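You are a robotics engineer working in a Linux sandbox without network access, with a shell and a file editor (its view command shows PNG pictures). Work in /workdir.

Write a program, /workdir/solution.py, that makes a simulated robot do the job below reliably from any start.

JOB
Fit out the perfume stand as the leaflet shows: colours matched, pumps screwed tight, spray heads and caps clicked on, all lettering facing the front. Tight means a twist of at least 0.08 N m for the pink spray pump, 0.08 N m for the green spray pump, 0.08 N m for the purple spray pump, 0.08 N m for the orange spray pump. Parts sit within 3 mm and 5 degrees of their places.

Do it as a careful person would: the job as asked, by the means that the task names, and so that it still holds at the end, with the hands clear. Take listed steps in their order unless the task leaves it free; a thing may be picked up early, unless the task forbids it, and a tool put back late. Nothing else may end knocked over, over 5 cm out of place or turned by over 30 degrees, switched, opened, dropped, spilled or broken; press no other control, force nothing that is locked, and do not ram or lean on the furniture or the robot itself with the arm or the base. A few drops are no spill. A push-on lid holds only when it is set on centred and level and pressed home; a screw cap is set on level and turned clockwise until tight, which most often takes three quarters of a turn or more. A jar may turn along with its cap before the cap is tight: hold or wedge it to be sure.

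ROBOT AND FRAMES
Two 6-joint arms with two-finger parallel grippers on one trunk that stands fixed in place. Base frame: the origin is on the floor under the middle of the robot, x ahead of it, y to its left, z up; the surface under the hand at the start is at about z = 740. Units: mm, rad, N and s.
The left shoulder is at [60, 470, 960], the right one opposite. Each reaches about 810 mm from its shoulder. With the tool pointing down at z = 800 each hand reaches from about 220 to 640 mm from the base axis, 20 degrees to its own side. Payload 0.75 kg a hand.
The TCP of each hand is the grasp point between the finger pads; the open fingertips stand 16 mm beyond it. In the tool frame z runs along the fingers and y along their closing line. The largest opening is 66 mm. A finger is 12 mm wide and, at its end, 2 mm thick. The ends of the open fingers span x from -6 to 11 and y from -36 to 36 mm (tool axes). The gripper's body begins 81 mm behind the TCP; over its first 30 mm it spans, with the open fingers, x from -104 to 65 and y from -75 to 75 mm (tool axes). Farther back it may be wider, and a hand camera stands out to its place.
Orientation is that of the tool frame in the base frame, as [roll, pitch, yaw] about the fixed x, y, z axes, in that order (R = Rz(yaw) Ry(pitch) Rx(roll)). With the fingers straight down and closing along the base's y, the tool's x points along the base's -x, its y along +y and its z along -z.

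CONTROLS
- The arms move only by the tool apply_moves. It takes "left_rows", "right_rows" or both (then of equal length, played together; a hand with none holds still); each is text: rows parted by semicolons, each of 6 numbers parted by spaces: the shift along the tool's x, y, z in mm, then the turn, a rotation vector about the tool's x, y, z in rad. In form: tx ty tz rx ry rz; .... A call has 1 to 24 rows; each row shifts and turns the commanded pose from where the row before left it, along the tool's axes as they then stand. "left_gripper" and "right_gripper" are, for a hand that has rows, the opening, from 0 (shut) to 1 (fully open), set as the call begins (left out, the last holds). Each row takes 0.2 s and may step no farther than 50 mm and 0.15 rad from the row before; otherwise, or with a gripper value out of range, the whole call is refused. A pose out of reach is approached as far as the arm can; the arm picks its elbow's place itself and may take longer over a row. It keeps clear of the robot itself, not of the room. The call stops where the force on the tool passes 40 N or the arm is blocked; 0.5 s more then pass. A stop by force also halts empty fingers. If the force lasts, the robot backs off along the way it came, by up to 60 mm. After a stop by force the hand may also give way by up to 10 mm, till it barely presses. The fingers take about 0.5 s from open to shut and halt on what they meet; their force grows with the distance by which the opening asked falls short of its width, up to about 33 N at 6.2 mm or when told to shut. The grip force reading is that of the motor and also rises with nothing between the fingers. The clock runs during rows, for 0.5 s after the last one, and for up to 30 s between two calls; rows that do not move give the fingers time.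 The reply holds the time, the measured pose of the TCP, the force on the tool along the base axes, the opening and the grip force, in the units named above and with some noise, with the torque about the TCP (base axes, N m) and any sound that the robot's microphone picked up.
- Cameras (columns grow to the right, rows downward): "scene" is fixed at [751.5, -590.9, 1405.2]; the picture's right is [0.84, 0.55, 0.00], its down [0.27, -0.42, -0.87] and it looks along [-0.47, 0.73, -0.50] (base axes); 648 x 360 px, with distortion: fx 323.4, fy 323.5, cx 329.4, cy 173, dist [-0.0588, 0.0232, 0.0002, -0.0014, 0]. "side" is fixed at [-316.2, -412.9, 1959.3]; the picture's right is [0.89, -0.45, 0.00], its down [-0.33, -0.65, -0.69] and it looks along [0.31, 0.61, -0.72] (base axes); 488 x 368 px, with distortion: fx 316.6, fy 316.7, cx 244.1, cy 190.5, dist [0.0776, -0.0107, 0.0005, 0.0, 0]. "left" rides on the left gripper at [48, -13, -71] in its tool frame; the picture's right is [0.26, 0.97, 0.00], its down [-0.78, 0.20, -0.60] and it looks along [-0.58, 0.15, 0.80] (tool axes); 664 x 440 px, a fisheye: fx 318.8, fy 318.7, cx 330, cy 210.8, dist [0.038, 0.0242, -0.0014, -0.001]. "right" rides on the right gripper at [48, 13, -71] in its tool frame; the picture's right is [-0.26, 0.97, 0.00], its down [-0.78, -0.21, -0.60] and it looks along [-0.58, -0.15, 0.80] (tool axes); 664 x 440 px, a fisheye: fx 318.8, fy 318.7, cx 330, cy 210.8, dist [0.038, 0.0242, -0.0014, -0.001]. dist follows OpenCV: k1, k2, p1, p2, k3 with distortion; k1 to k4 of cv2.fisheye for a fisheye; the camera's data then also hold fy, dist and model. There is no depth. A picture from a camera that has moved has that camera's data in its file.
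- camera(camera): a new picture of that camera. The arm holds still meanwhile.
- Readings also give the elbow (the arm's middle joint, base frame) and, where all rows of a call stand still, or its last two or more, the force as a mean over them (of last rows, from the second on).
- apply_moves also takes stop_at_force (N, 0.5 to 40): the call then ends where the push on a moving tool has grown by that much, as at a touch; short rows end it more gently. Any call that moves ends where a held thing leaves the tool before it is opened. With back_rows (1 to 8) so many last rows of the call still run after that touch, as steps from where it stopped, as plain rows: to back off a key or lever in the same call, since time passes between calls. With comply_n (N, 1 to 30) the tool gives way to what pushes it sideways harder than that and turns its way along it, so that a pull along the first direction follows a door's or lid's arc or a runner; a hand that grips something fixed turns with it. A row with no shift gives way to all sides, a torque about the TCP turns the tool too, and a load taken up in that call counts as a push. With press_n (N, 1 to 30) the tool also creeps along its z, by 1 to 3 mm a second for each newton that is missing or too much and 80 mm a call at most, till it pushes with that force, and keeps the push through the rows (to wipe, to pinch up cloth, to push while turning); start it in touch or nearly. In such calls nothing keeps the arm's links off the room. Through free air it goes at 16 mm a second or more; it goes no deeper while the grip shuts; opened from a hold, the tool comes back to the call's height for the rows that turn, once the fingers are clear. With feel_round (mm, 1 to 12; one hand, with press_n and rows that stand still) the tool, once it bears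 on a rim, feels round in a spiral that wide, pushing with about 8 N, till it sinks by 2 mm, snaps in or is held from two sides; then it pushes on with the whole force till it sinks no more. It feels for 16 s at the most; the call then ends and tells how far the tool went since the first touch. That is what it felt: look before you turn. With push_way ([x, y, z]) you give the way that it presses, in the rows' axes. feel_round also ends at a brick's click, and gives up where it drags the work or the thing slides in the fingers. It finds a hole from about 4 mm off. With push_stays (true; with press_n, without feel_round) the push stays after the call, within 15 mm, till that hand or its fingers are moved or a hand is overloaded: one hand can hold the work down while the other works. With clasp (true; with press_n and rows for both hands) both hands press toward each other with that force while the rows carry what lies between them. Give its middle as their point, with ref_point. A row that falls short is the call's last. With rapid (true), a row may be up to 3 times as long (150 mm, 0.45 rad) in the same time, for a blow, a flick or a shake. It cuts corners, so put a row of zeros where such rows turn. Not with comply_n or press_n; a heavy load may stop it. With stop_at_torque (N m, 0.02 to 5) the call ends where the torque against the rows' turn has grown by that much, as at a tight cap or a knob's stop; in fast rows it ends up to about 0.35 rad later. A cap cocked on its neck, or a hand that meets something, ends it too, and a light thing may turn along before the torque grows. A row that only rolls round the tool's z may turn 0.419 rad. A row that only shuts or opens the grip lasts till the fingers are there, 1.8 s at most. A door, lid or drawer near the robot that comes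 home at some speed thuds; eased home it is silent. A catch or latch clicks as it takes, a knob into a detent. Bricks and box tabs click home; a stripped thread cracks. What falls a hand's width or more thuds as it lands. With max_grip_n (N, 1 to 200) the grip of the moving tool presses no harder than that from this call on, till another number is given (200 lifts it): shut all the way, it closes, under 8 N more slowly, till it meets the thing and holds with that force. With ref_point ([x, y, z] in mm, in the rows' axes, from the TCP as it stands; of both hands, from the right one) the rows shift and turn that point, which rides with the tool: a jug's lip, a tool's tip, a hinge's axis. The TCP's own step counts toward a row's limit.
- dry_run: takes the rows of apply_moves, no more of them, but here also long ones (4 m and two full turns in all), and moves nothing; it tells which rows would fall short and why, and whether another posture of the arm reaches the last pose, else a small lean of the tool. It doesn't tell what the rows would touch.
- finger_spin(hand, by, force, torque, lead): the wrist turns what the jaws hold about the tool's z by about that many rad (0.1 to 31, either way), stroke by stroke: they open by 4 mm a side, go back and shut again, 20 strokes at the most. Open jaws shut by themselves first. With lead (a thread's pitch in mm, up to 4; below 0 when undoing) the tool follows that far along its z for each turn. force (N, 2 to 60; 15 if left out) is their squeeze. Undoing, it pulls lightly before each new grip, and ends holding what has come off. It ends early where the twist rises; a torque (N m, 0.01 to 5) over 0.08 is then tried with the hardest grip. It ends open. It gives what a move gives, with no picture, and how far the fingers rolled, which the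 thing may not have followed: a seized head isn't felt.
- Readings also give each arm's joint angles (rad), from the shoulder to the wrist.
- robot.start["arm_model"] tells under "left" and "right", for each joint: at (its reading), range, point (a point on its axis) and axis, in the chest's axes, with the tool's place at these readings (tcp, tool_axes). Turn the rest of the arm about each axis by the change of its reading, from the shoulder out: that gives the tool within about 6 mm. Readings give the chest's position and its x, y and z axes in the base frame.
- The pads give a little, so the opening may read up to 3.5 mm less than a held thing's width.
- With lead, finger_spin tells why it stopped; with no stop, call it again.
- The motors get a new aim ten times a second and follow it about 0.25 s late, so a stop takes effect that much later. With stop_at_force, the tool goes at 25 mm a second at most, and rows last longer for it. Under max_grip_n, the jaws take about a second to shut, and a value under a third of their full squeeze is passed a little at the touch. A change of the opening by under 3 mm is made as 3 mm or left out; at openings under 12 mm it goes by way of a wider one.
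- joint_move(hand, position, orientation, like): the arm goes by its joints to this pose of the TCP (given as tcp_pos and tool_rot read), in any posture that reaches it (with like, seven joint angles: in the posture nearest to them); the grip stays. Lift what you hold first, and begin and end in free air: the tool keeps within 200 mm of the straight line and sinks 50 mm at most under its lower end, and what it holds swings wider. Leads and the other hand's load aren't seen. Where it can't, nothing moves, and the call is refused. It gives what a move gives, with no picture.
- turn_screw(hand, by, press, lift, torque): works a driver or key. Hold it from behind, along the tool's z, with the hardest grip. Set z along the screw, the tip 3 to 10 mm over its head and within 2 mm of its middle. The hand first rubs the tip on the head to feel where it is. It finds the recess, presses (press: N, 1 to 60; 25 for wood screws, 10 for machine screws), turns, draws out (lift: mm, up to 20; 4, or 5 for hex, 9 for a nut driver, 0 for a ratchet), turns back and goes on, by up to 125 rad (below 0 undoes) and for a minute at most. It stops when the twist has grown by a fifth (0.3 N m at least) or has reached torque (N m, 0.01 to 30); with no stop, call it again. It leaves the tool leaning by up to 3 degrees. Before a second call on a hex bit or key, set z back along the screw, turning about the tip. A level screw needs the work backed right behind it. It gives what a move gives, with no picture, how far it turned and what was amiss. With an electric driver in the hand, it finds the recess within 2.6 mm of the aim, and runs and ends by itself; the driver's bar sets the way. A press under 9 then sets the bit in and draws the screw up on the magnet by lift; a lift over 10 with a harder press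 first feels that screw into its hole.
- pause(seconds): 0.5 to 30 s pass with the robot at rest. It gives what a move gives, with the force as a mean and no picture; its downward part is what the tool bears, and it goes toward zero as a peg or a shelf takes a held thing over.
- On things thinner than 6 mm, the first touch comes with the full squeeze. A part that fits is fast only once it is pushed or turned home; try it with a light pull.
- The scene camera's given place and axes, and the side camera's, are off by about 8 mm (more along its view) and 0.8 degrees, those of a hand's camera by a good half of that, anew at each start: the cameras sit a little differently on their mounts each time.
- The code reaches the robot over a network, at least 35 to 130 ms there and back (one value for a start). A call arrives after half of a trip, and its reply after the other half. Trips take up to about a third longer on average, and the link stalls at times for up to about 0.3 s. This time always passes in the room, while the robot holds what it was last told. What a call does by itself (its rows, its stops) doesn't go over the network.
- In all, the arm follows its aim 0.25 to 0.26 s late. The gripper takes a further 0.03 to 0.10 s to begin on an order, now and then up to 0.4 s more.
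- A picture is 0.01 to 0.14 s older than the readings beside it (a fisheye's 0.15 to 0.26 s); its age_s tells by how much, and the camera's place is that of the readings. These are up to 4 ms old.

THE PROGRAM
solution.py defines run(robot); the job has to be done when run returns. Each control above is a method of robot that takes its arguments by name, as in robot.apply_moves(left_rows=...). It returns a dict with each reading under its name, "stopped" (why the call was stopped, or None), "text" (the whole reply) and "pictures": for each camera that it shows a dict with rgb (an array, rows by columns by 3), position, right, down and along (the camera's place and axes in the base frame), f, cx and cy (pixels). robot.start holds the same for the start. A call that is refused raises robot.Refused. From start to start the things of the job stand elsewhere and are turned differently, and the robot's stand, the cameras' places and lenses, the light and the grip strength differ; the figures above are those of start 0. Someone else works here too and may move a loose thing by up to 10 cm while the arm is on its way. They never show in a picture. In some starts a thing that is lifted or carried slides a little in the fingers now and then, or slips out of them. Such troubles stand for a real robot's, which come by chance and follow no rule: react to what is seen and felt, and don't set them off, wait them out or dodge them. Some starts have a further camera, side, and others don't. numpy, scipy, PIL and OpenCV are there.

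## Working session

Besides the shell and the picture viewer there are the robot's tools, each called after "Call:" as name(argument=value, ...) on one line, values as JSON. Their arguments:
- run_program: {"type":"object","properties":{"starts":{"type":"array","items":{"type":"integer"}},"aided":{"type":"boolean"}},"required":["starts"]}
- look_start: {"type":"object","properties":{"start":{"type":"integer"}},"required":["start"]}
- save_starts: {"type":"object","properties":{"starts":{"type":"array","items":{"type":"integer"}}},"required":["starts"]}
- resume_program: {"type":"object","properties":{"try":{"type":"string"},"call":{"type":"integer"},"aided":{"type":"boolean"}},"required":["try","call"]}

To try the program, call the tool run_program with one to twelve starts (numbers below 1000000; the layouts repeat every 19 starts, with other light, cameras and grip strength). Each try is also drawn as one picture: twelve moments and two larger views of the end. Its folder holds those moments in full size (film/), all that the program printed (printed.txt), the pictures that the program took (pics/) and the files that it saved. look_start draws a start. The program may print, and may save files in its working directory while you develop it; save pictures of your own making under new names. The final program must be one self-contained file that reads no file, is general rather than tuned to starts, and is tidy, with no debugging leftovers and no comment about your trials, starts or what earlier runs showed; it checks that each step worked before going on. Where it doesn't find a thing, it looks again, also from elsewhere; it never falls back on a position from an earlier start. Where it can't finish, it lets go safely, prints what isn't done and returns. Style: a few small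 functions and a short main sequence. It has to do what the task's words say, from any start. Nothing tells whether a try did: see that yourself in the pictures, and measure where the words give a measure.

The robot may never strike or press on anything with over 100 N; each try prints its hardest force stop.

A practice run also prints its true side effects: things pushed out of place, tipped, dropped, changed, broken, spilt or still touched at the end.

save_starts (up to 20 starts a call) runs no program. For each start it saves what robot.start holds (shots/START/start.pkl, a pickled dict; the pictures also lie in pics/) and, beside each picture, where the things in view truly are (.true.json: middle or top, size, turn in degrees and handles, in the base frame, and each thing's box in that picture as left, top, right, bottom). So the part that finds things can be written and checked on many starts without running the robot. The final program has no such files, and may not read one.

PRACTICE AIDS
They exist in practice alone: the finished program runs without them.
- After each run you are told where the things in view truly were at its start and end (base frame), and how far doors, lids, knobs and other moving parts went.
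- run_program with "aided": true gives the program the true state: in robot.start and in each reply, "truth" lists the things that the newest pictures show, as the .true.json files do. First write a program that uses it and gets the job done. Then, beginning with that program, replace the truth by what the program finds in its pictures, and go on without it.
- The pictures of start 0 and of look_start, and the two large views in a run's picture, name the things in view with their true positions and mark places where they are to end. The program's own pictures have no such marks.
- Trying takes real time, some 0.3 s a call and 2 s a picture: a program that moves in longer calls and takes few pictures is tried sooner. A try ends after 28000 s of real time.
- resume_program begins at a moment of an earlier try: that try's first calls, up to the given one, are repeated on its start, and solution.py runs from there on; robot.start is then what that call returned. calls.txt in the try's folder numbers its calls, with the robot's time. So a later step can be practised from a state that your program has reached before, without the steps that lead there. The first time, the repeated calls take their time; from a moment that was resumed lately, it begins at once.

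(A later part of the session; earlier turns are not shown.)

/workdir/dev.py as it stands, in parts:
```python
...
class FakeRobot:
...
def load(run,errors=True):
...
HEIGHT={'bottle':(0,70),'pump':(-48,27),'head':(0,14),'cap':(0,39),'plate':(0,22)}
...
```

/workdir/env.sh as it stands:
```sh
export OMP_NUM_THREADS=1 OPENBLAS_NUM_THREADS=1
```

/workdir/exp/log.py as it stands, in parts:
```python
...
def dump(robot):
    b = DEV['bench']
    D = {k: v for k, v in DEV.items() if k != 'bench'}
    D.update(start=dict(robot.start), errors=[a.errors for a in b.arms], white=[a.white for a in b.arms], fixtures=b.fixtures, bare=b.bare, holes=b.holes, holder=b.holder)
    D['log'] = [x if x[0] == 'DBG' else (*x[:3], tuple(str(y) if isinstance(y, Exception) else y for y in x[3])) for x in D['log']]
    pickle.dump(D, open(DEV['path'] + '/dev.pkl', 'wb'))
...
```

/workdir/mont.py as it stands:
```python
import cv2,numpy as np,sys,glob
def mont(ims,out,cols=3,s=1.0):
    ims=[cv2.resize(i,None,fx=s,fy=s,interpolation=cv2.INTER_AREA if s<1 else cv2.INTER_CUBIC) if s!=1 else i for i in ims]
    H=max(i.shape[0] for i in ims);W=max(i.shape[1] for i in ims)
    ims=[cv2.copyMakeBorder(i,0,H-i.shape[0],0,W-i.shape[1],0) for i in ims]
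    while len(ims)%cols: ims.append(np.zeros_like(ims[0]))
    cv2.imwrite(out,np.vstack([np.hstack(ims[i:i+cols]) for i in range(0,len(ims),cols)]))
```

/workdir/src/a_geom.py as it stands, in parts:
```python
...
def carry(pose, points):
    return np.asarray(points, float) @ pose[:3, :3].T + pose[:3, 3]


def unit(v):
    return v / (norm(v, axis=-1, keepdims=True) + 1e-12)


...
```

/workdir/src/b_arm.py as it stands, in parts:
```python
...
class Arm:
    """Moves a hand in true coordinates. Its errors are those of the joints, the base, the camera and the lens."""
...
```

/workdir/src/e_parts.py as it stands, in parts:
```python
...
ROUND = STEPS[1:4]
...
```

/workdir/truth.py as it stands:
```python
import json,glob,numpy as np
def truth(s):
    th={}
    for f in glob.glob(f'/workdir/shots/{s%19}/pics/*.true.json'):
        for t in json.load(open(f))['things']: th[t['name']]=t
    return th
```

```bash
cd /workdir && . ./env.sh && cat > stat3.py <<'E'
from dev import *
NAMES={'bottle':'%s perfume bottle','pump':'%s spray pump','head':'%s spray head','cap':'%s perfume cap'}
rows=[]
for f in sorted(sum((glob.glob('runs/%s_*/dev.pkl'%r) for r in sys.argv[1:]),[])):
    D=pickle.load(open(f,'rb'));arms={h:Arm(FakeRobot(D['start']),h) for h in ('left','right')}
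    for a,e in zip(arms.values(),D['errors']): a.errors=e
    L=[x for x in D['log'] if x[0]!='DBG'];final=False
    for n,x in enumerate(L):
        if x[3][0]=='TRANSFER': final=x[3][5];name=x[3][1];k=0
        if x[3][0]=='TROUBLE': final=False
        if final and x[3][0]=='hold' and L[n+1][3][0]=='lead' and name.split()[1] in ROUND:
            i=x[2]-1;d=D['views'][i];col,kind=name.split();T=d['truth'];k+=1
            tn,tb=NAMES[kind]%col,NAMES['bottle']%col
            if tn not in T or tb not in T or T[tn]==D['views'][i-1]['truth'].get(tn): continue
            tool=arms[d['side']].tool(d['joints']);c=carry(tool@d['hold'],(0,0,sum(HEIGHT[kind])/2));b=carry(d['poses'][col+' bottle'][0],(0,0,35))
            err=(c-b)-(np.array(T[tn]['centre'])-T[tb]['centre'])
            y=unit(tool[:3,1]*[1,1,0]);xx=np.cross(y,-Z);lean=np.degrees(np.arctan2(tool[:3,2]@xx,-tool[2,2]))
            rest=[]
            for z in L[n+1:]:
                if z[3][0] in('hold','TRANSFER','SCREW','TROUBLE','plan'): break
                rest.append(z)
            ok=z[3][0] not in ('hold','TROUBLE')
            rows.append((f[5:-8],name,kind,d['side'],k,lean,err@xx,err@y,err[2],ok,T[tn].get('tilt',0),np.degrees(np.arccos((tool@d['hold'])[2,2].clip(-1,1)))))
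pickle.dump(rows,open('v/rows3.pkl','wb'))
print(T[tb])
for kind in ROUND:
    for lo,hi in ((-70,-45),(-45,-25),(-25,-8),(-8,8),(8,25),(25,45),(45,70)):
        r=[x for x in rows if x[2]==kind and lo<=x[5]<hi and x[4]==1 and '127' not in x[0]]
        if r: a=np.array([x[6:10] for x in r],float);print(kind,lo,hi,len(r),'mean',a.mean(0),'sd',a.std(0)[:3])
for x in rows:
    if not x[9] and '127' not in x[0] and x[2]=='cap' and x[4]<3: print(x[0],x[1],x[3],x[4],np.array(x[5:9]),x[10],round(x[11],1))
E
timeout 500 python stat3.py 022 023
```

```text
{'name': 'orange perfume bottle', 'centre': [424.0, 173.0, 785.0], 'size': [32.0, 32.0, 70.0], 'yaw': 102.0, 'tilt': 0, 'foot_top_z': [750.0, 820.0]}
pump -70 -45 6 mean [0.96 0.09 0.2  0.5 ] sd [0.42 0.42 0.4 ]
pump -45 -25 27 mean [0.64 0.18 0.31 0.74] sd [1.36 1.   0.66]
pump -25 -8 24 mean [-0.1  -0.23 -0.33  0.79] sd [0.64 0.4  0.67]
pump -8 8 26 mean [-0.07 -0.29 -1.3   1.  ] sd [0.47 0.54 0.56]
pump 45 70 9 mean [ 0.75 -0.35 -0.72  1.  ] sd [0.48 0.49 0.81]
head -45 -25 1 mean [ 1.24 -0.7   0.43  1.  ] sd [0. 0. 0.]
head -25 -8 25 mean [ 0.68  0.01 -0.58  1.  ] sd [0.59 0.48 0.69]
head -8 8 27 mean [ 0.33 -0.13 -1.25  0.96] sd [0.52 0.52 0.83]
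head 25 45 20 mean [0.67 0.04 0.82 0.9 ] sd [0.78 0.5  1.  ]
cap -70 -45 2 mean [ 0.37 -0.09 -0.39  1.  ] sd [0.41 0.27 0.33]
cap -45 -25 17 mean [ 1.49  0.11 -0.01  0.59] sd [0.52 0.51 0.48]
cap -25 -8 17 mean [ 0.7   0.1  -0.46  0.88] sd [0.59 0.57 0.51]
cap -8 8 26 mean [ 0.39 -0.05 -1.09  0.88] sd [0.5  0.62 0.82]
cap 25 45 5 mean [ 0.02 -0.21  0.91  1.  ] sd [0.39 0.28 0.49]
cap 45 70 3 mean [-0.09  0.3  -0.1   0.33] sd [0.34 0.55 0.36]
022_start104 purple cap right 1 [-29.84   1.74  -0.11   0.33] 1 0.4
022_start104 purple cap right 2 [-31.26   1.05   0.47   0.34] 2 0.4
022_start113 purple cap right 1 [-1.55  0.49 -0.12 -2.42] 2 0.2
022_start96 purple cap right 1 [-39.34   1.41   0.37   0.43] 1 0.2
022_start97 pink cap right 1 [-14.93   0.85  -0.41  -0.76] 1 0.4
022_start97 pink cap right 2 [-17.43   1.18   0.47   0.11] 2 0.1
022_start97 green cap right 1 [-30.37   0.84  -0.68  -0.22] 1 0.2
022_start98 orange cap right 1 [-1.35  0.47 -0.71 -1.53] 2 0.6
023_start123 purple cap right 1 [-30.02   1.43   1.4    0.12] 1 0.2
023_start123 purple cap right 2 [-32.1    1.77   1.18   0.25] 2 0.1
023_start125 purple cap left 1 [-0.56  0.46  0.01 -0.87] 1 0.2
023_start125 purple cap left 2 [-4.36  2.22 -0.26  0.26] 2 0.6
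023_start128 pink cap right 1 [-28.4    2.2    0.1    0.13] 1 0.2
023_start128 pink cap right 2 [-30.16   2.44   0.82  -0.72] 2 0.7
023_start128 green cap right 1 [-20.61   0.52   0.07  -0.89] 1 0.3
023_start128 green cap right 2 [-23.02   1.26   0.16   1.35] 1 0.2
023_start130 purple cap right 1 [61.2   0.36 -0.36 -0.54] 1 0.4
023_start130 purple cap right 2 [61.63  0.66 -0.24  0.42] 1 0.5
023_start130 purple cap right 1 [51.13 -0.18  0.28 -0.11] 0 0.5
023_start131 pink cap right 1 [-39.97   1.34  -0.12  -0.93] 1 0.3
023_start131 pink cap right 2 [-41.7    1.95   0.53  -0.01] 0 0.4
023_start131 green cap right 1 [-28.68   2.11   0.3    1.21] 1 0.2
023_start131 green cap right 2 [-30.36   1.46   0.62   0.95] 2 0.5
```

```bash
cd /workdir && wc -l src/* && ls
```

```text
   81 src/a_geom.py
  191 src/b_arm.py
  169 src/c_view.py
  108 src/d_stand.py
  149 src/e_parts.py
  245 src/f_find.py
  128 src/g_plan.py
  185 src/h_bench.py
  199 src/i_watch.py
  328 src/j_work.py
   51 src/k_main.py
 1834 total
X_3_left.pkl
X_3_right.pkl
X_4_left.pkl
X_4_right.pkl
__pycache__
allsim.sh
base0.py
base1.py
build.sh
dev.py
dims.py
e.py
e1.py
e2.py
e3.py
ed.py
env.sh
err.py
exp
fake.py
fingerfit.py
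geo.py
kin.py
lay.py
mc.py
mont.py
pics
runs
sfit.pkl
sfit.py
shots
show.py
sim.py
solution.py
src
start0
stat1.py
stat2.py
stat3.py
t1.py
t10.py
t11.py
t12.py
t13.py
t14.py
t15.py
t16.py
t17.py
t18.py
t19.py
t2.py
t20.py
t21.py
t22.py
t23.py
t24.py
t25.py
t26.py
t27.py
t28.py
t29.py
t3.py
t30.py
t31.py
t32.py
t33.py
t34.py
t35.py
t36.py
t37.py
t38.py
t39.py
t4.py
t40.py
t41.py
t42.py
t43.py
t44.py
t45.py
t46.py
t47.py
t48.py
t49.py
t5.py
t50.py
t51.py
t52.py
t53.py
t54.py
t55.py
t56.py
t57.py
t58.py
t59.py
t6.py
t60.py
t61.py
t62.py
t63.py
t64.py
t65.py
t66.py
t67.py
t68.py
t69.py
t7.py
t70.py
t71.py
t8.py
t9.py
top.py
tr.sh
truth.py
v
```

```bash
cd /workdir && cat src/j_work.py src/k_main.py
```

```text
# ---------------------------------------------------------------- carrying parts to their places

# A place: poses that are all the same to a part; how far above them it meets an opening and how far above them that
# guides it; and the forces that push it home. More than one force means that it has to click.
Place = collections.namedtuple('Place', 'poses entry guided forces')
SEATS = {'bottle': (-20, 20, 20, [3]), 'pump': (63, 55, 18, [2]), 'head': (77.7, 6.5, 6.5, [9, 14, 19]),
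         'cap': (59.9, 32, 13, [9, 14, 19]), 'plate': (-9, 27.7, 0, [3])}
THREAD, PITCH, TIGHT = 3 * np.pi, 3.2, 0.15
PLATE_TIP = rad(11)
BRUSH = 9.0  # The slot lies so near the caps that the usual margin round the hand has to be given up there.


def spun(part, pose, rolls=(0, -10, 10)):
    """The poses that differ from this one only by a turn that does not matter."""
    if part.kind not in ROUND:
        return [pose]
    if abs(pose[2, 2]) > 0.97:
        return [pose @ frame(rad(spin) * Z) for spin in range(0, 360, 15)]
    return [pose @ frame((np.arctan2(-pose[2, 0], pose[2, 1]) + roll) * Z) for roll in rad(rolls)]


def tipping(side):
    """The name plate goes in corner first. It is held near its upper end, and pivots there until it is level."""
    pivot = shift(side * PLATE_ASIDE, 0, HANDLES['plate'][0].height)
    return pivot @ frame(-side * PLATE_TIP * Y) @ inv(pivot)


def place_at(part, pose, *way):
    return Place([pose @ tipping(side) for side in (1, -1)] if part.kind == 'plate' else spun(part, pose), *way)


def seat_of(bench, part):
    """Where a part belongs: in the stand, or on the bottle of its colour."""
    height, *way = SEATS[part.kind]
    if part.kind in ROUND:
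        bottle = bench.parts['bottle', part.colour]
        base = bottle.pose if bottle.fitted else seat_of(bench, bottle).poses[0]
    else:
        base = bench.stand @ shift(*(SLOT if part.kind == 'plate' else POCKETS[COLOURS.index(part.colour)]))
    return place_at(part, base @ shift(z=height), *way)


def rests_for(bench, part, room):
    """Places to set a part down in between: on the bare table, or in the rack."""
    if part.kind == 'plate':
        return [place_at(part, pose, *SEATS['plate'][1:]) for pose in bench.holder]
    yaws, middle = rad(np.arange(0, 360, 30)), part.body.mean(0) * Z
    standing = [frame(yaw * Z) for yaw in {'bottle': yaws, 'pump': []}.get(part.kind, [0])]
    side_up = np.round(np.arctan2(part.pose[2, 0], part.pose[2, 1]) / (np.pi / 2)) * np.pi / 2
    lying = [frame(yaw * Z) @ frame(rad(100.5 if part.kind == 'pump' else 90) * X) @ frame(side_up * Z) for yaw in yaws
             if part.kind == 'pump' or part.pose[2, 2] < 0.5]
    poses = [shift(*spot - carry(turn, middle) * [1, 1, 0] - carry(turn, part.corners)[:, 2].min() * Z) @ turn
             for spot in bench.bare for turn in standing + lying]
    rests = [place_at(part, pose, 0, 0, [2]) for pose in poses
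             if room.gap(room.wide, shift(z=TRAY_TOP + 8), carry(pose, part.corners[::3]) * [1, 1, 0]) > 0]
    holes = [hole for hole in bench.holes if part.kind == 'pump' and room.gap(room.tight, shift(*hole), 5 * RING) > -5
             and (part is bench.held or norm(hole - part.pose[:3, 3]) > 15)]
    return rests + [place_at(part, shift(*hole), 48, 11, [2]) for hole in holes]


def place_costs(arms, part, handle, grasps, place, room):
    """For each arm and grasp, the cost at each of a place's poses."""
    poses, opening = np.array(place.poses), handle.width + 2 * handle.spare
    level = carry(poses[0], part.body)[:, 2].min() + 0.3
    tools = (poses[None] @ grasps[:, None]).reshape(-1, 4, 4)
    return hand_costs(arms, tools, room, opening, level, max(place.entry + 25, 50)).reshape(len(arms), len(grasps), -1)


def plan(bench, part):
    """The arm, the grasp and the place for the next move of a part. After mishaps, chance helps to choose others."""
    handles, back = HANDLES[part.kind], BRUSH * bench.stand[:3, 1] * (part.kind == 'plate')
    room = Room(bench.floor - 4, bench.furniture() + [solid + back for solid in bench.solids(part)])
    grasps, extras = map(np.array, zip(*(grasps_of(part.kind, handle) for handle in handles)))
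    extras = extras[:, None] + np.random.default_rng(part.moves).uniform(0, 0.6 * min(part.mishaps, 3), (2, extras.shape[1]))

    def costs(place):
        return np.array([place_costs(bench.arms, part, *way, place, room) for way in zip(handles, grasps)])

    start = Place(spun(part, part.pose, range(-40, 41, 10)), 48 * (part.kind == 'pump' and part.pose[2, 2] > 0.9), 0, [])
    index, goal = first_leg(lambda place: (costs(place).min(-1) + extras / 2).ravel(),
                            start, seat_of(bench, part), rests_for(bench, part, room))
    if goal is None:
        lose(part, 'cannot be carried to its place')
    i, j, k = np.unravel_index(index, extras.shape)
    part.pose, pose = (place.poses[costs(place)[i, j, k].argmin()] for place in (start, goal))
    part.handle = handles[i]
    return bench.arms[j], grasps[i, k], goal._replace(poses=[pose])


def reach_round(bench, arm, tool, handle):
    """Lowers the open fingers round a part."""
    opening = handle.width + 2 * handle.spare
    bench.move(arm, shift(z=bench.clearance(tool, max(opening, arm.opening), 20)) @ tool, opening, rest=1)
    for _ in range(4):
        miss = arm.descend(tool, handle.depth * Z, 1.3)
        if norm(miss[:2]) < 2.5 and abs(miss[2]) < 2.2:
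            return
        if miss[2] > 7.5:
            break
        bench.rise(arm, 30)
    raise Blocked('the %s hand did not get to its place' % arm.side)


def squeeze(arm, part, force):
    arm.grip(0, 6, max_grip_n=force)
    note('grip', arm.opening, arm.reply[arm.side + '_gripper_force'])
    if not -2.5 < arm.opening - part.handle.width < 1.5:
        raise Trouble('the fingers did not close well on the ' + part.name)


def pick(bench, arm, part, grasp):
    """Takes a part and lifts it clear."""
    views = bench.look_along(arm, part.pose @ grasp, carry(part.pose, part.body))
    locate(bench, part, views)
    if turn_right_way(views, part, bench.solids(part)) or any(p.pose is None and not p.searches for p in bench.parts.values()):
        raise Trouble('things are not as they seemed')
    reach_round(bench, arm, part.pose @ grasp, part.handle)
    squeeze(arm, part, part.handle.force)
    off = inv(arm.tool()) @ part.pose @ grasp
    bench.held, bench.hold = part, frame(turn_of(off) * Y, off[:3, 3] * [1, 0, 1]) @ inv(grasp)
    bench.rise(arm)


def let_go(bench, arm):
    part = bench.held
    arm.relax()
    bench.held, part.pose = None, part.pose if part.fitted else arm.tool() @ bench.hold
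    part.last, part.inspected = part.middle(), False
    arm.grip(part.handle.width + (3.6 if part.kind == 'plate' else 2 * part.handle.spare))
    bench.rise(arm, 45)


def lower(bench, arm, place):
    """Lowers the held part into a place and pushes it home. Gives its pose there, or None."""
    part, pose = bench.held, place.poses[0]
    for _ in range(2):
        tool = shift(z=place.entry + 2) @ pose @ inv(bench.hold)
        bench.move(arm, shift(z=max(bench.clearance(tool, arm.opening, 0) - 10, 25)) @ tool, rest=1)
        if measure_hold(bench, [bench.picture(arm)]) < 3:
            break
    heights, tool = carry(pose, part.corners)[:, 2], pose @ inv(bench.hold)
    tip = carry(bench.hold, part.corners[heights < heights.min() + 0.5].mean(0))
    miss = arm.descend(shift(z=place.entry + 2) @ tool, tip, 1 if place.entry else 3)
    if miss[2] > 7.5 or place.entry and norm(miss[:2]) > 2.5:
        return None
    return slot_in(bench, arm, place) if part.kind == 'plate' else press_in(bench, arm, place, tip)


def press_in(bench, arm, place, tip):
    """Goes straight on down. A pump that is nearly home is never drawn back, as it would take its bottle along."""
    pose, clicks, snaps = place.poses[0], len(place.forces) > 1, arm.snaps
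    tool, last, home = pose @ inv(bench.hold), 4.5 if clicks else 2, 16 if bench.held.kind == 'pump' else 3
    try:
        for height in np.r_[np.arange(place.entry - 5, last + 3, -12), last] if place.entry else []:
            point = tip if height > place.guided else bench.hold[:3, 3]
            spot = carry(tool if height > place.guided - 6 else arm.tool(), point)
            short = arm.glide(point, np.r_[spot[:2], carry(tool, point)[2] + height])[2]
            if arm.snaps == snaps and short > (4.5 if clicks else 3) and height + short > home:
                return None
        for force in place.forces:
            left = arm.push(tool[2, 3], force)
            if arm.snaps > snaps or not clicks and left < home:
                return pose
    except Blocked:
        if arm.snaps == snaps:
            raise
        return pose


def slot_in(bench, arm, place):
    """Wags the name plate's low corner down into the slot, feels that it is in, and levels the plate against the slot's end."""
    pose, side = place.poses[0], np.sign(place.poses[0][2, 0])
    tool, grip, ahead = pose @ inv(bench.hold), bench.held.handle.depth * Z, -side * unit(pose[:3, 0] * [1, 1, 0])
    path = arm.straight(shift(*(place.entry - 13) * Z + ahead) @ tool, 1)
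    path[:, 5] += 0.016 * np.arcsin(np.sin(np.linspace(0, 4 * np.pi, len(path) + 1)[1:]))
    arm.follow(path)
    note('wagged', carry(arm.tool(), grip) - carry(tool, grip))
    twists = [arm.roll(angle, 0.025) for angle in (0.04, -0.08, 0.04)]
    note('twists', twists)
    if twists[0] - twists[1] < 0.17:
        pivot, sunk = shift(*grip), max(place.entry - arm.tool()[2, 3] + tool[2, 3], 0)
        bench.hold = pivot @ frame(side * sunk / (60 + PLATE_ASIDE) * bench.hold[:3, 1]) @ inv(pivot) @ bench.hold
        return None
    for height, press in ((11, 5), (3, 4)):
        arm.glide(grip, carry(tool, grip) + height * Z + press * ahead)
    arm.push(tool[2, 3], place.forces[0])
    bench.hold = inv(arm.tool()) @ pose @ inv(tipping(side))
    return arm.tool() @ bench.hold


def seat(bench, arm, place):
    """Puts the held part into its seat, measuring the two afresh before each attempt."""
    part = bench.held
    for attempt in range(5):
        before = seat_of(bench, part).poses[0]
        views = bench.look_along(arm, shift(z=0.3 * place.entry) @ place.poses[0] @ inv(bench.hold))
        measure_hold(bench, views)
        steady = measure_stand(bench, views)
        if steady and part.kind in ROUND:
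            confirm_stack(bench, arm, views, part.colour)
        place = place._replace(poses=[seat_of(bench, part).poses[0] @ inv(before) @ place.poses[0]])
        if not steady:
            continue
        nudge = 0.35 * np.sqrt(attempt) * (attempt > 1) * frame(2.4 * attempt * Z)[:3, 0]
        pose = lower(bench, arm, place._replace(poses=[shift(*nudge) @ place.poses[0]]))
        if pose is not None:
            part.pose, part.fitted, part.turned, part.tight = shift(*-nudge) @ pose, True, 0.0, False
            return let_go(bench, arm)
        arm.relax()
        bench.rise(arm)
    raise Trouble('the %s does not go into its seat' % part.name)


def set_down(bench, arm, place):
    """Sets the held part down at a rest."""
    if lower(bench, arm, place) is None and (place.entry or arm.tool()[2, 3] > (place.poses[0] @ inv(bench.hold))[2, 3] + 8):
        raise Trouble('the %s does not go into its rest' % bench.held.name)
    let_go(bench, arm)


def transfer(bench, part):
    """Carries a part to its seat, or to a rest from which it gets there more easily."""
    inspect(bench, part)
    arm, grasp, place = plan(bench, part)
    final = any(np.allclose(place.poses[0], pose) for pose in seat_of(bench, part).poses)
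    note('TRANSFER', part.name, arm.side, 'lean', np.degrees(np.arccos(-np.array([(p @ grasp)[2, 2] for p in (part.pose, place.poses[0])]).clip(-1, 1))), final, place.poses[0][:3, 3])
    if not final:
        pick(bench, arm, part, grasp)
        set_down(bench, arm, place)
    elif bench.ready_for(part):
        pick(bench, arm, part, grasp)
        seat(bench, arm, place)
        check_seat(bench, arm, part)


def upright_grasp(bench, pump):
    """The arm and the tool pose that are most in line with a pump, with the wrist wound back."""
    spot = carry(pump.pose, pump.handle.height * Z)
    for lean in range(15):
        for arm in sorted(bench.arms, key=lambda arm: norm(arm.shoulder - spot) - 100 * (arm in bench.out)):
            joints = arm.solve(leaning(arm, spot, lean) @ down() @ shift(z=-pump.handle.depth))
            tool = arm.tool(np.r_[joints[:5], -2.7])
            if arm.reaches(tool, 0.1) and arm.reaches(shift(z=45) @ tool):
                note('SCREW', pump.name, arm.side, lean)
                return arm, tool
    raise Trouble('no hand can turn the ' + pump.name)


def stroke(arm, pump):
    """Turns a pump on with the hardest grip, following its thread. Gives the angle, and the twist that it ends with."""
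    angle = np.clip(THREAD + 0.55 - pump.turned if pump.turned < THREAD else 0.7 * (pump.turned - THREAD), 0.38, 5.3)
    sink = np.clip(THREAD - pump.turned, 0, angle) * PITCH / 2 / np.pi
    squeeze(arm, pump, 200)
    begun = arm.joints[5]
    try:
        return angle, arm.roll(angle, 0.23 if angle > 2 else 0.1, sink)
    finally:
        share = (arm.joints[5] - begun) / angle
        pump.turned, pump.pose = pump.turned + share * angle, shift(z=-share * sink) @ pump.pose


def screw(bench, pump):
    """Turns a pump clockwise, stroke by stroke, until the fingers slip on it at their hardest grip."""
    arm, tool = upright_grasp(bench, pump)
    grasp = shift(*-pump.pose[:3, 3]) @ tool @ shift(-PAD * (THREAD < pump.turned < THREAD + 1.5))
    views = bench.look_along(arm, tool @ frame(2.7 * Z))
    if not measure_stand(bench, views):
        raise Trouble('the stand has been moved')
    confirm_stack(bench, arm, views, pump.colour)
    reach_round(bench, arm, shift(*pump.pose[:3, 3]) @ grasp, pump.handle)
    while True:
        angle, twist = stroke(arm, pump)
        tool = shift(*pump.pose[:3, 3]) @ grasp
        note('stroke', np.degrees(pump.turned), twist, arm.opening, arm.tool()[:3, 3] - tool[:3, 3], arm.reply['text'].partition('heard')[2])
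        pump.tight = pump.turned > THREAD and twist > TIGHT
        arm.grip(31)
        if pump.turned > THREAD:
            return bench.rise(arm, 45)
        arm.roll(-angle, 0.41)
        if norm(arm.tool()[:3, 3] - tool[:3, 3]) > 1.5:
            bench.rise(arm)
            reach_round(bench, arm, tool, pump.handle)


def check_seat(bench, arm, part):
    """Looks at a part that has gone in without a click. A bottle with its label the wrong way counts as loose again."""
    if part.kind == 'plate':
        check_plate(bench, part)
    if part.kind == 'bottle':
        views = [bench.picture(arm)]
        if not measure_stack(bench, views, part.colour):
            views = bench.look_along(arm, shift(z=-30) @ arm.tool())
            measure_stand(bench, views)
            confirm_stack(bench, arm, views, part.colour)
        turn_right_way(views, part, bench.solids(part))
        inspect(bench, part)
        part.fitted = part.pose[:3, 1] @ bench.stand[:3, 1] > 0.9


def put_aside(bench, arm):
    """Sets the held part down nearby. If it has slid deep between the fingers, their tips may come down first."""
    part, room, chance = bench.held, bench.room(), np.random.default_rng(bench.upsets)
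    rests = rests_for(bench, part, room)
    for slid in (0, 5, 10, 20):
        grasp = inv(shift(z=slid) @ bench.hold)[None]
        options = [(cost + norm(pose[:3, 3] - arm.tool()[:3, 3]) / 200 + (bench.upsets - 1) * chance.uniform(), place._replace(poses=[pose]))
                   for place in rests
                   for pose, cost in zip(place.poses, place_costs([arm], part, part.handle, grasp, place, room)[0, 0]) if cost < np.inf]
        if options:
            return set_down(bench, arm, min(options, key=lambda option: option[0])[1])
    raise Trouble('there is no place to set the %s down' % part.name)


def recover(bench):
    """Frees the hand after a mishap: it rises clear, and sets down what it still holds."""
    for arm in list(bench.out) if bench.upsets else []:
        part = bench.held
        if part and arm.opening < part.handle.width / 2:
            part.pose, part.last, bench.held = None, arm.tool()[:3, 3], None
        if bench.held is None:
            arm.grip(min(arm.opening + 10, OPEN))
        arm.relax()
        bench.rise(arm, np.clip(920 - arm.tool()[2, 3], 0, 30))
        if bench.held:
            put_aside(bench, arm)
    bench.upsets = 0


# ---------------------------------------------------------------- the job

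def next_part(bench):
    """The part to work on, in the leaflet's order. One that gives trouble waits for the others of its kind.

    A pump that lies on its side is first laid in the open, while the empty stand leaves the hands more room.
    """
    left = [part for part in bench.parts.values() if not part.done() and part.mishaps < 8 and part.moves < 18]
    for part in left:
        if part.kind == 'pump' and part.moves == part.mishaps < 3 and part.pose is not None and part.pose[2, 2] < 0.5:
            return part
    return min(filter(bench.ready_for, left), key=lambda part: (STEPS.index(part.kind), part.mishaps // 2), default=None)


def work_on(bench, part):
    recover(bench)
    search(bench, part)
    if part.pose is None:
        raise Trouble('the %s is not to be seen' % part.name)
    (screw if part.fitted else transfer)(bench, part)


def withdraw(bench):
    recover(bench)
    for arm in bench.arms:
        bench.park(arm)


def attempt(bench, step, *arguments):
    """Does a step, and tells whether it worked."""
    try:
        step(bench, *arguments)
        return True
    except (Trouble, bench.arms[0].robot.Refused, ValueError, IndexError, cv2.error) as trouble:
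        note('TROUBLE', trouble, '' if isinstance(trouble, Trouble) else traceback.format_exc())
        print(trouble)
        bench.upsets += 1
        return False


def run(robot):
    bench = Bench(robot)
    surveyed = any(attempt(bench, survey) for _ in range(2))
    while surveyed and next_part(bench):
        part = next_part(bench)
        part.moves += 1
        part.mishaps += not attempt(bench, work_on, part)
    any(attempt(bench, withdraw) for _ in range(3))
    print('Not done:', ', '.join(part.name for part in bench.parts.values() if not part.done()) or 'nothing')
```

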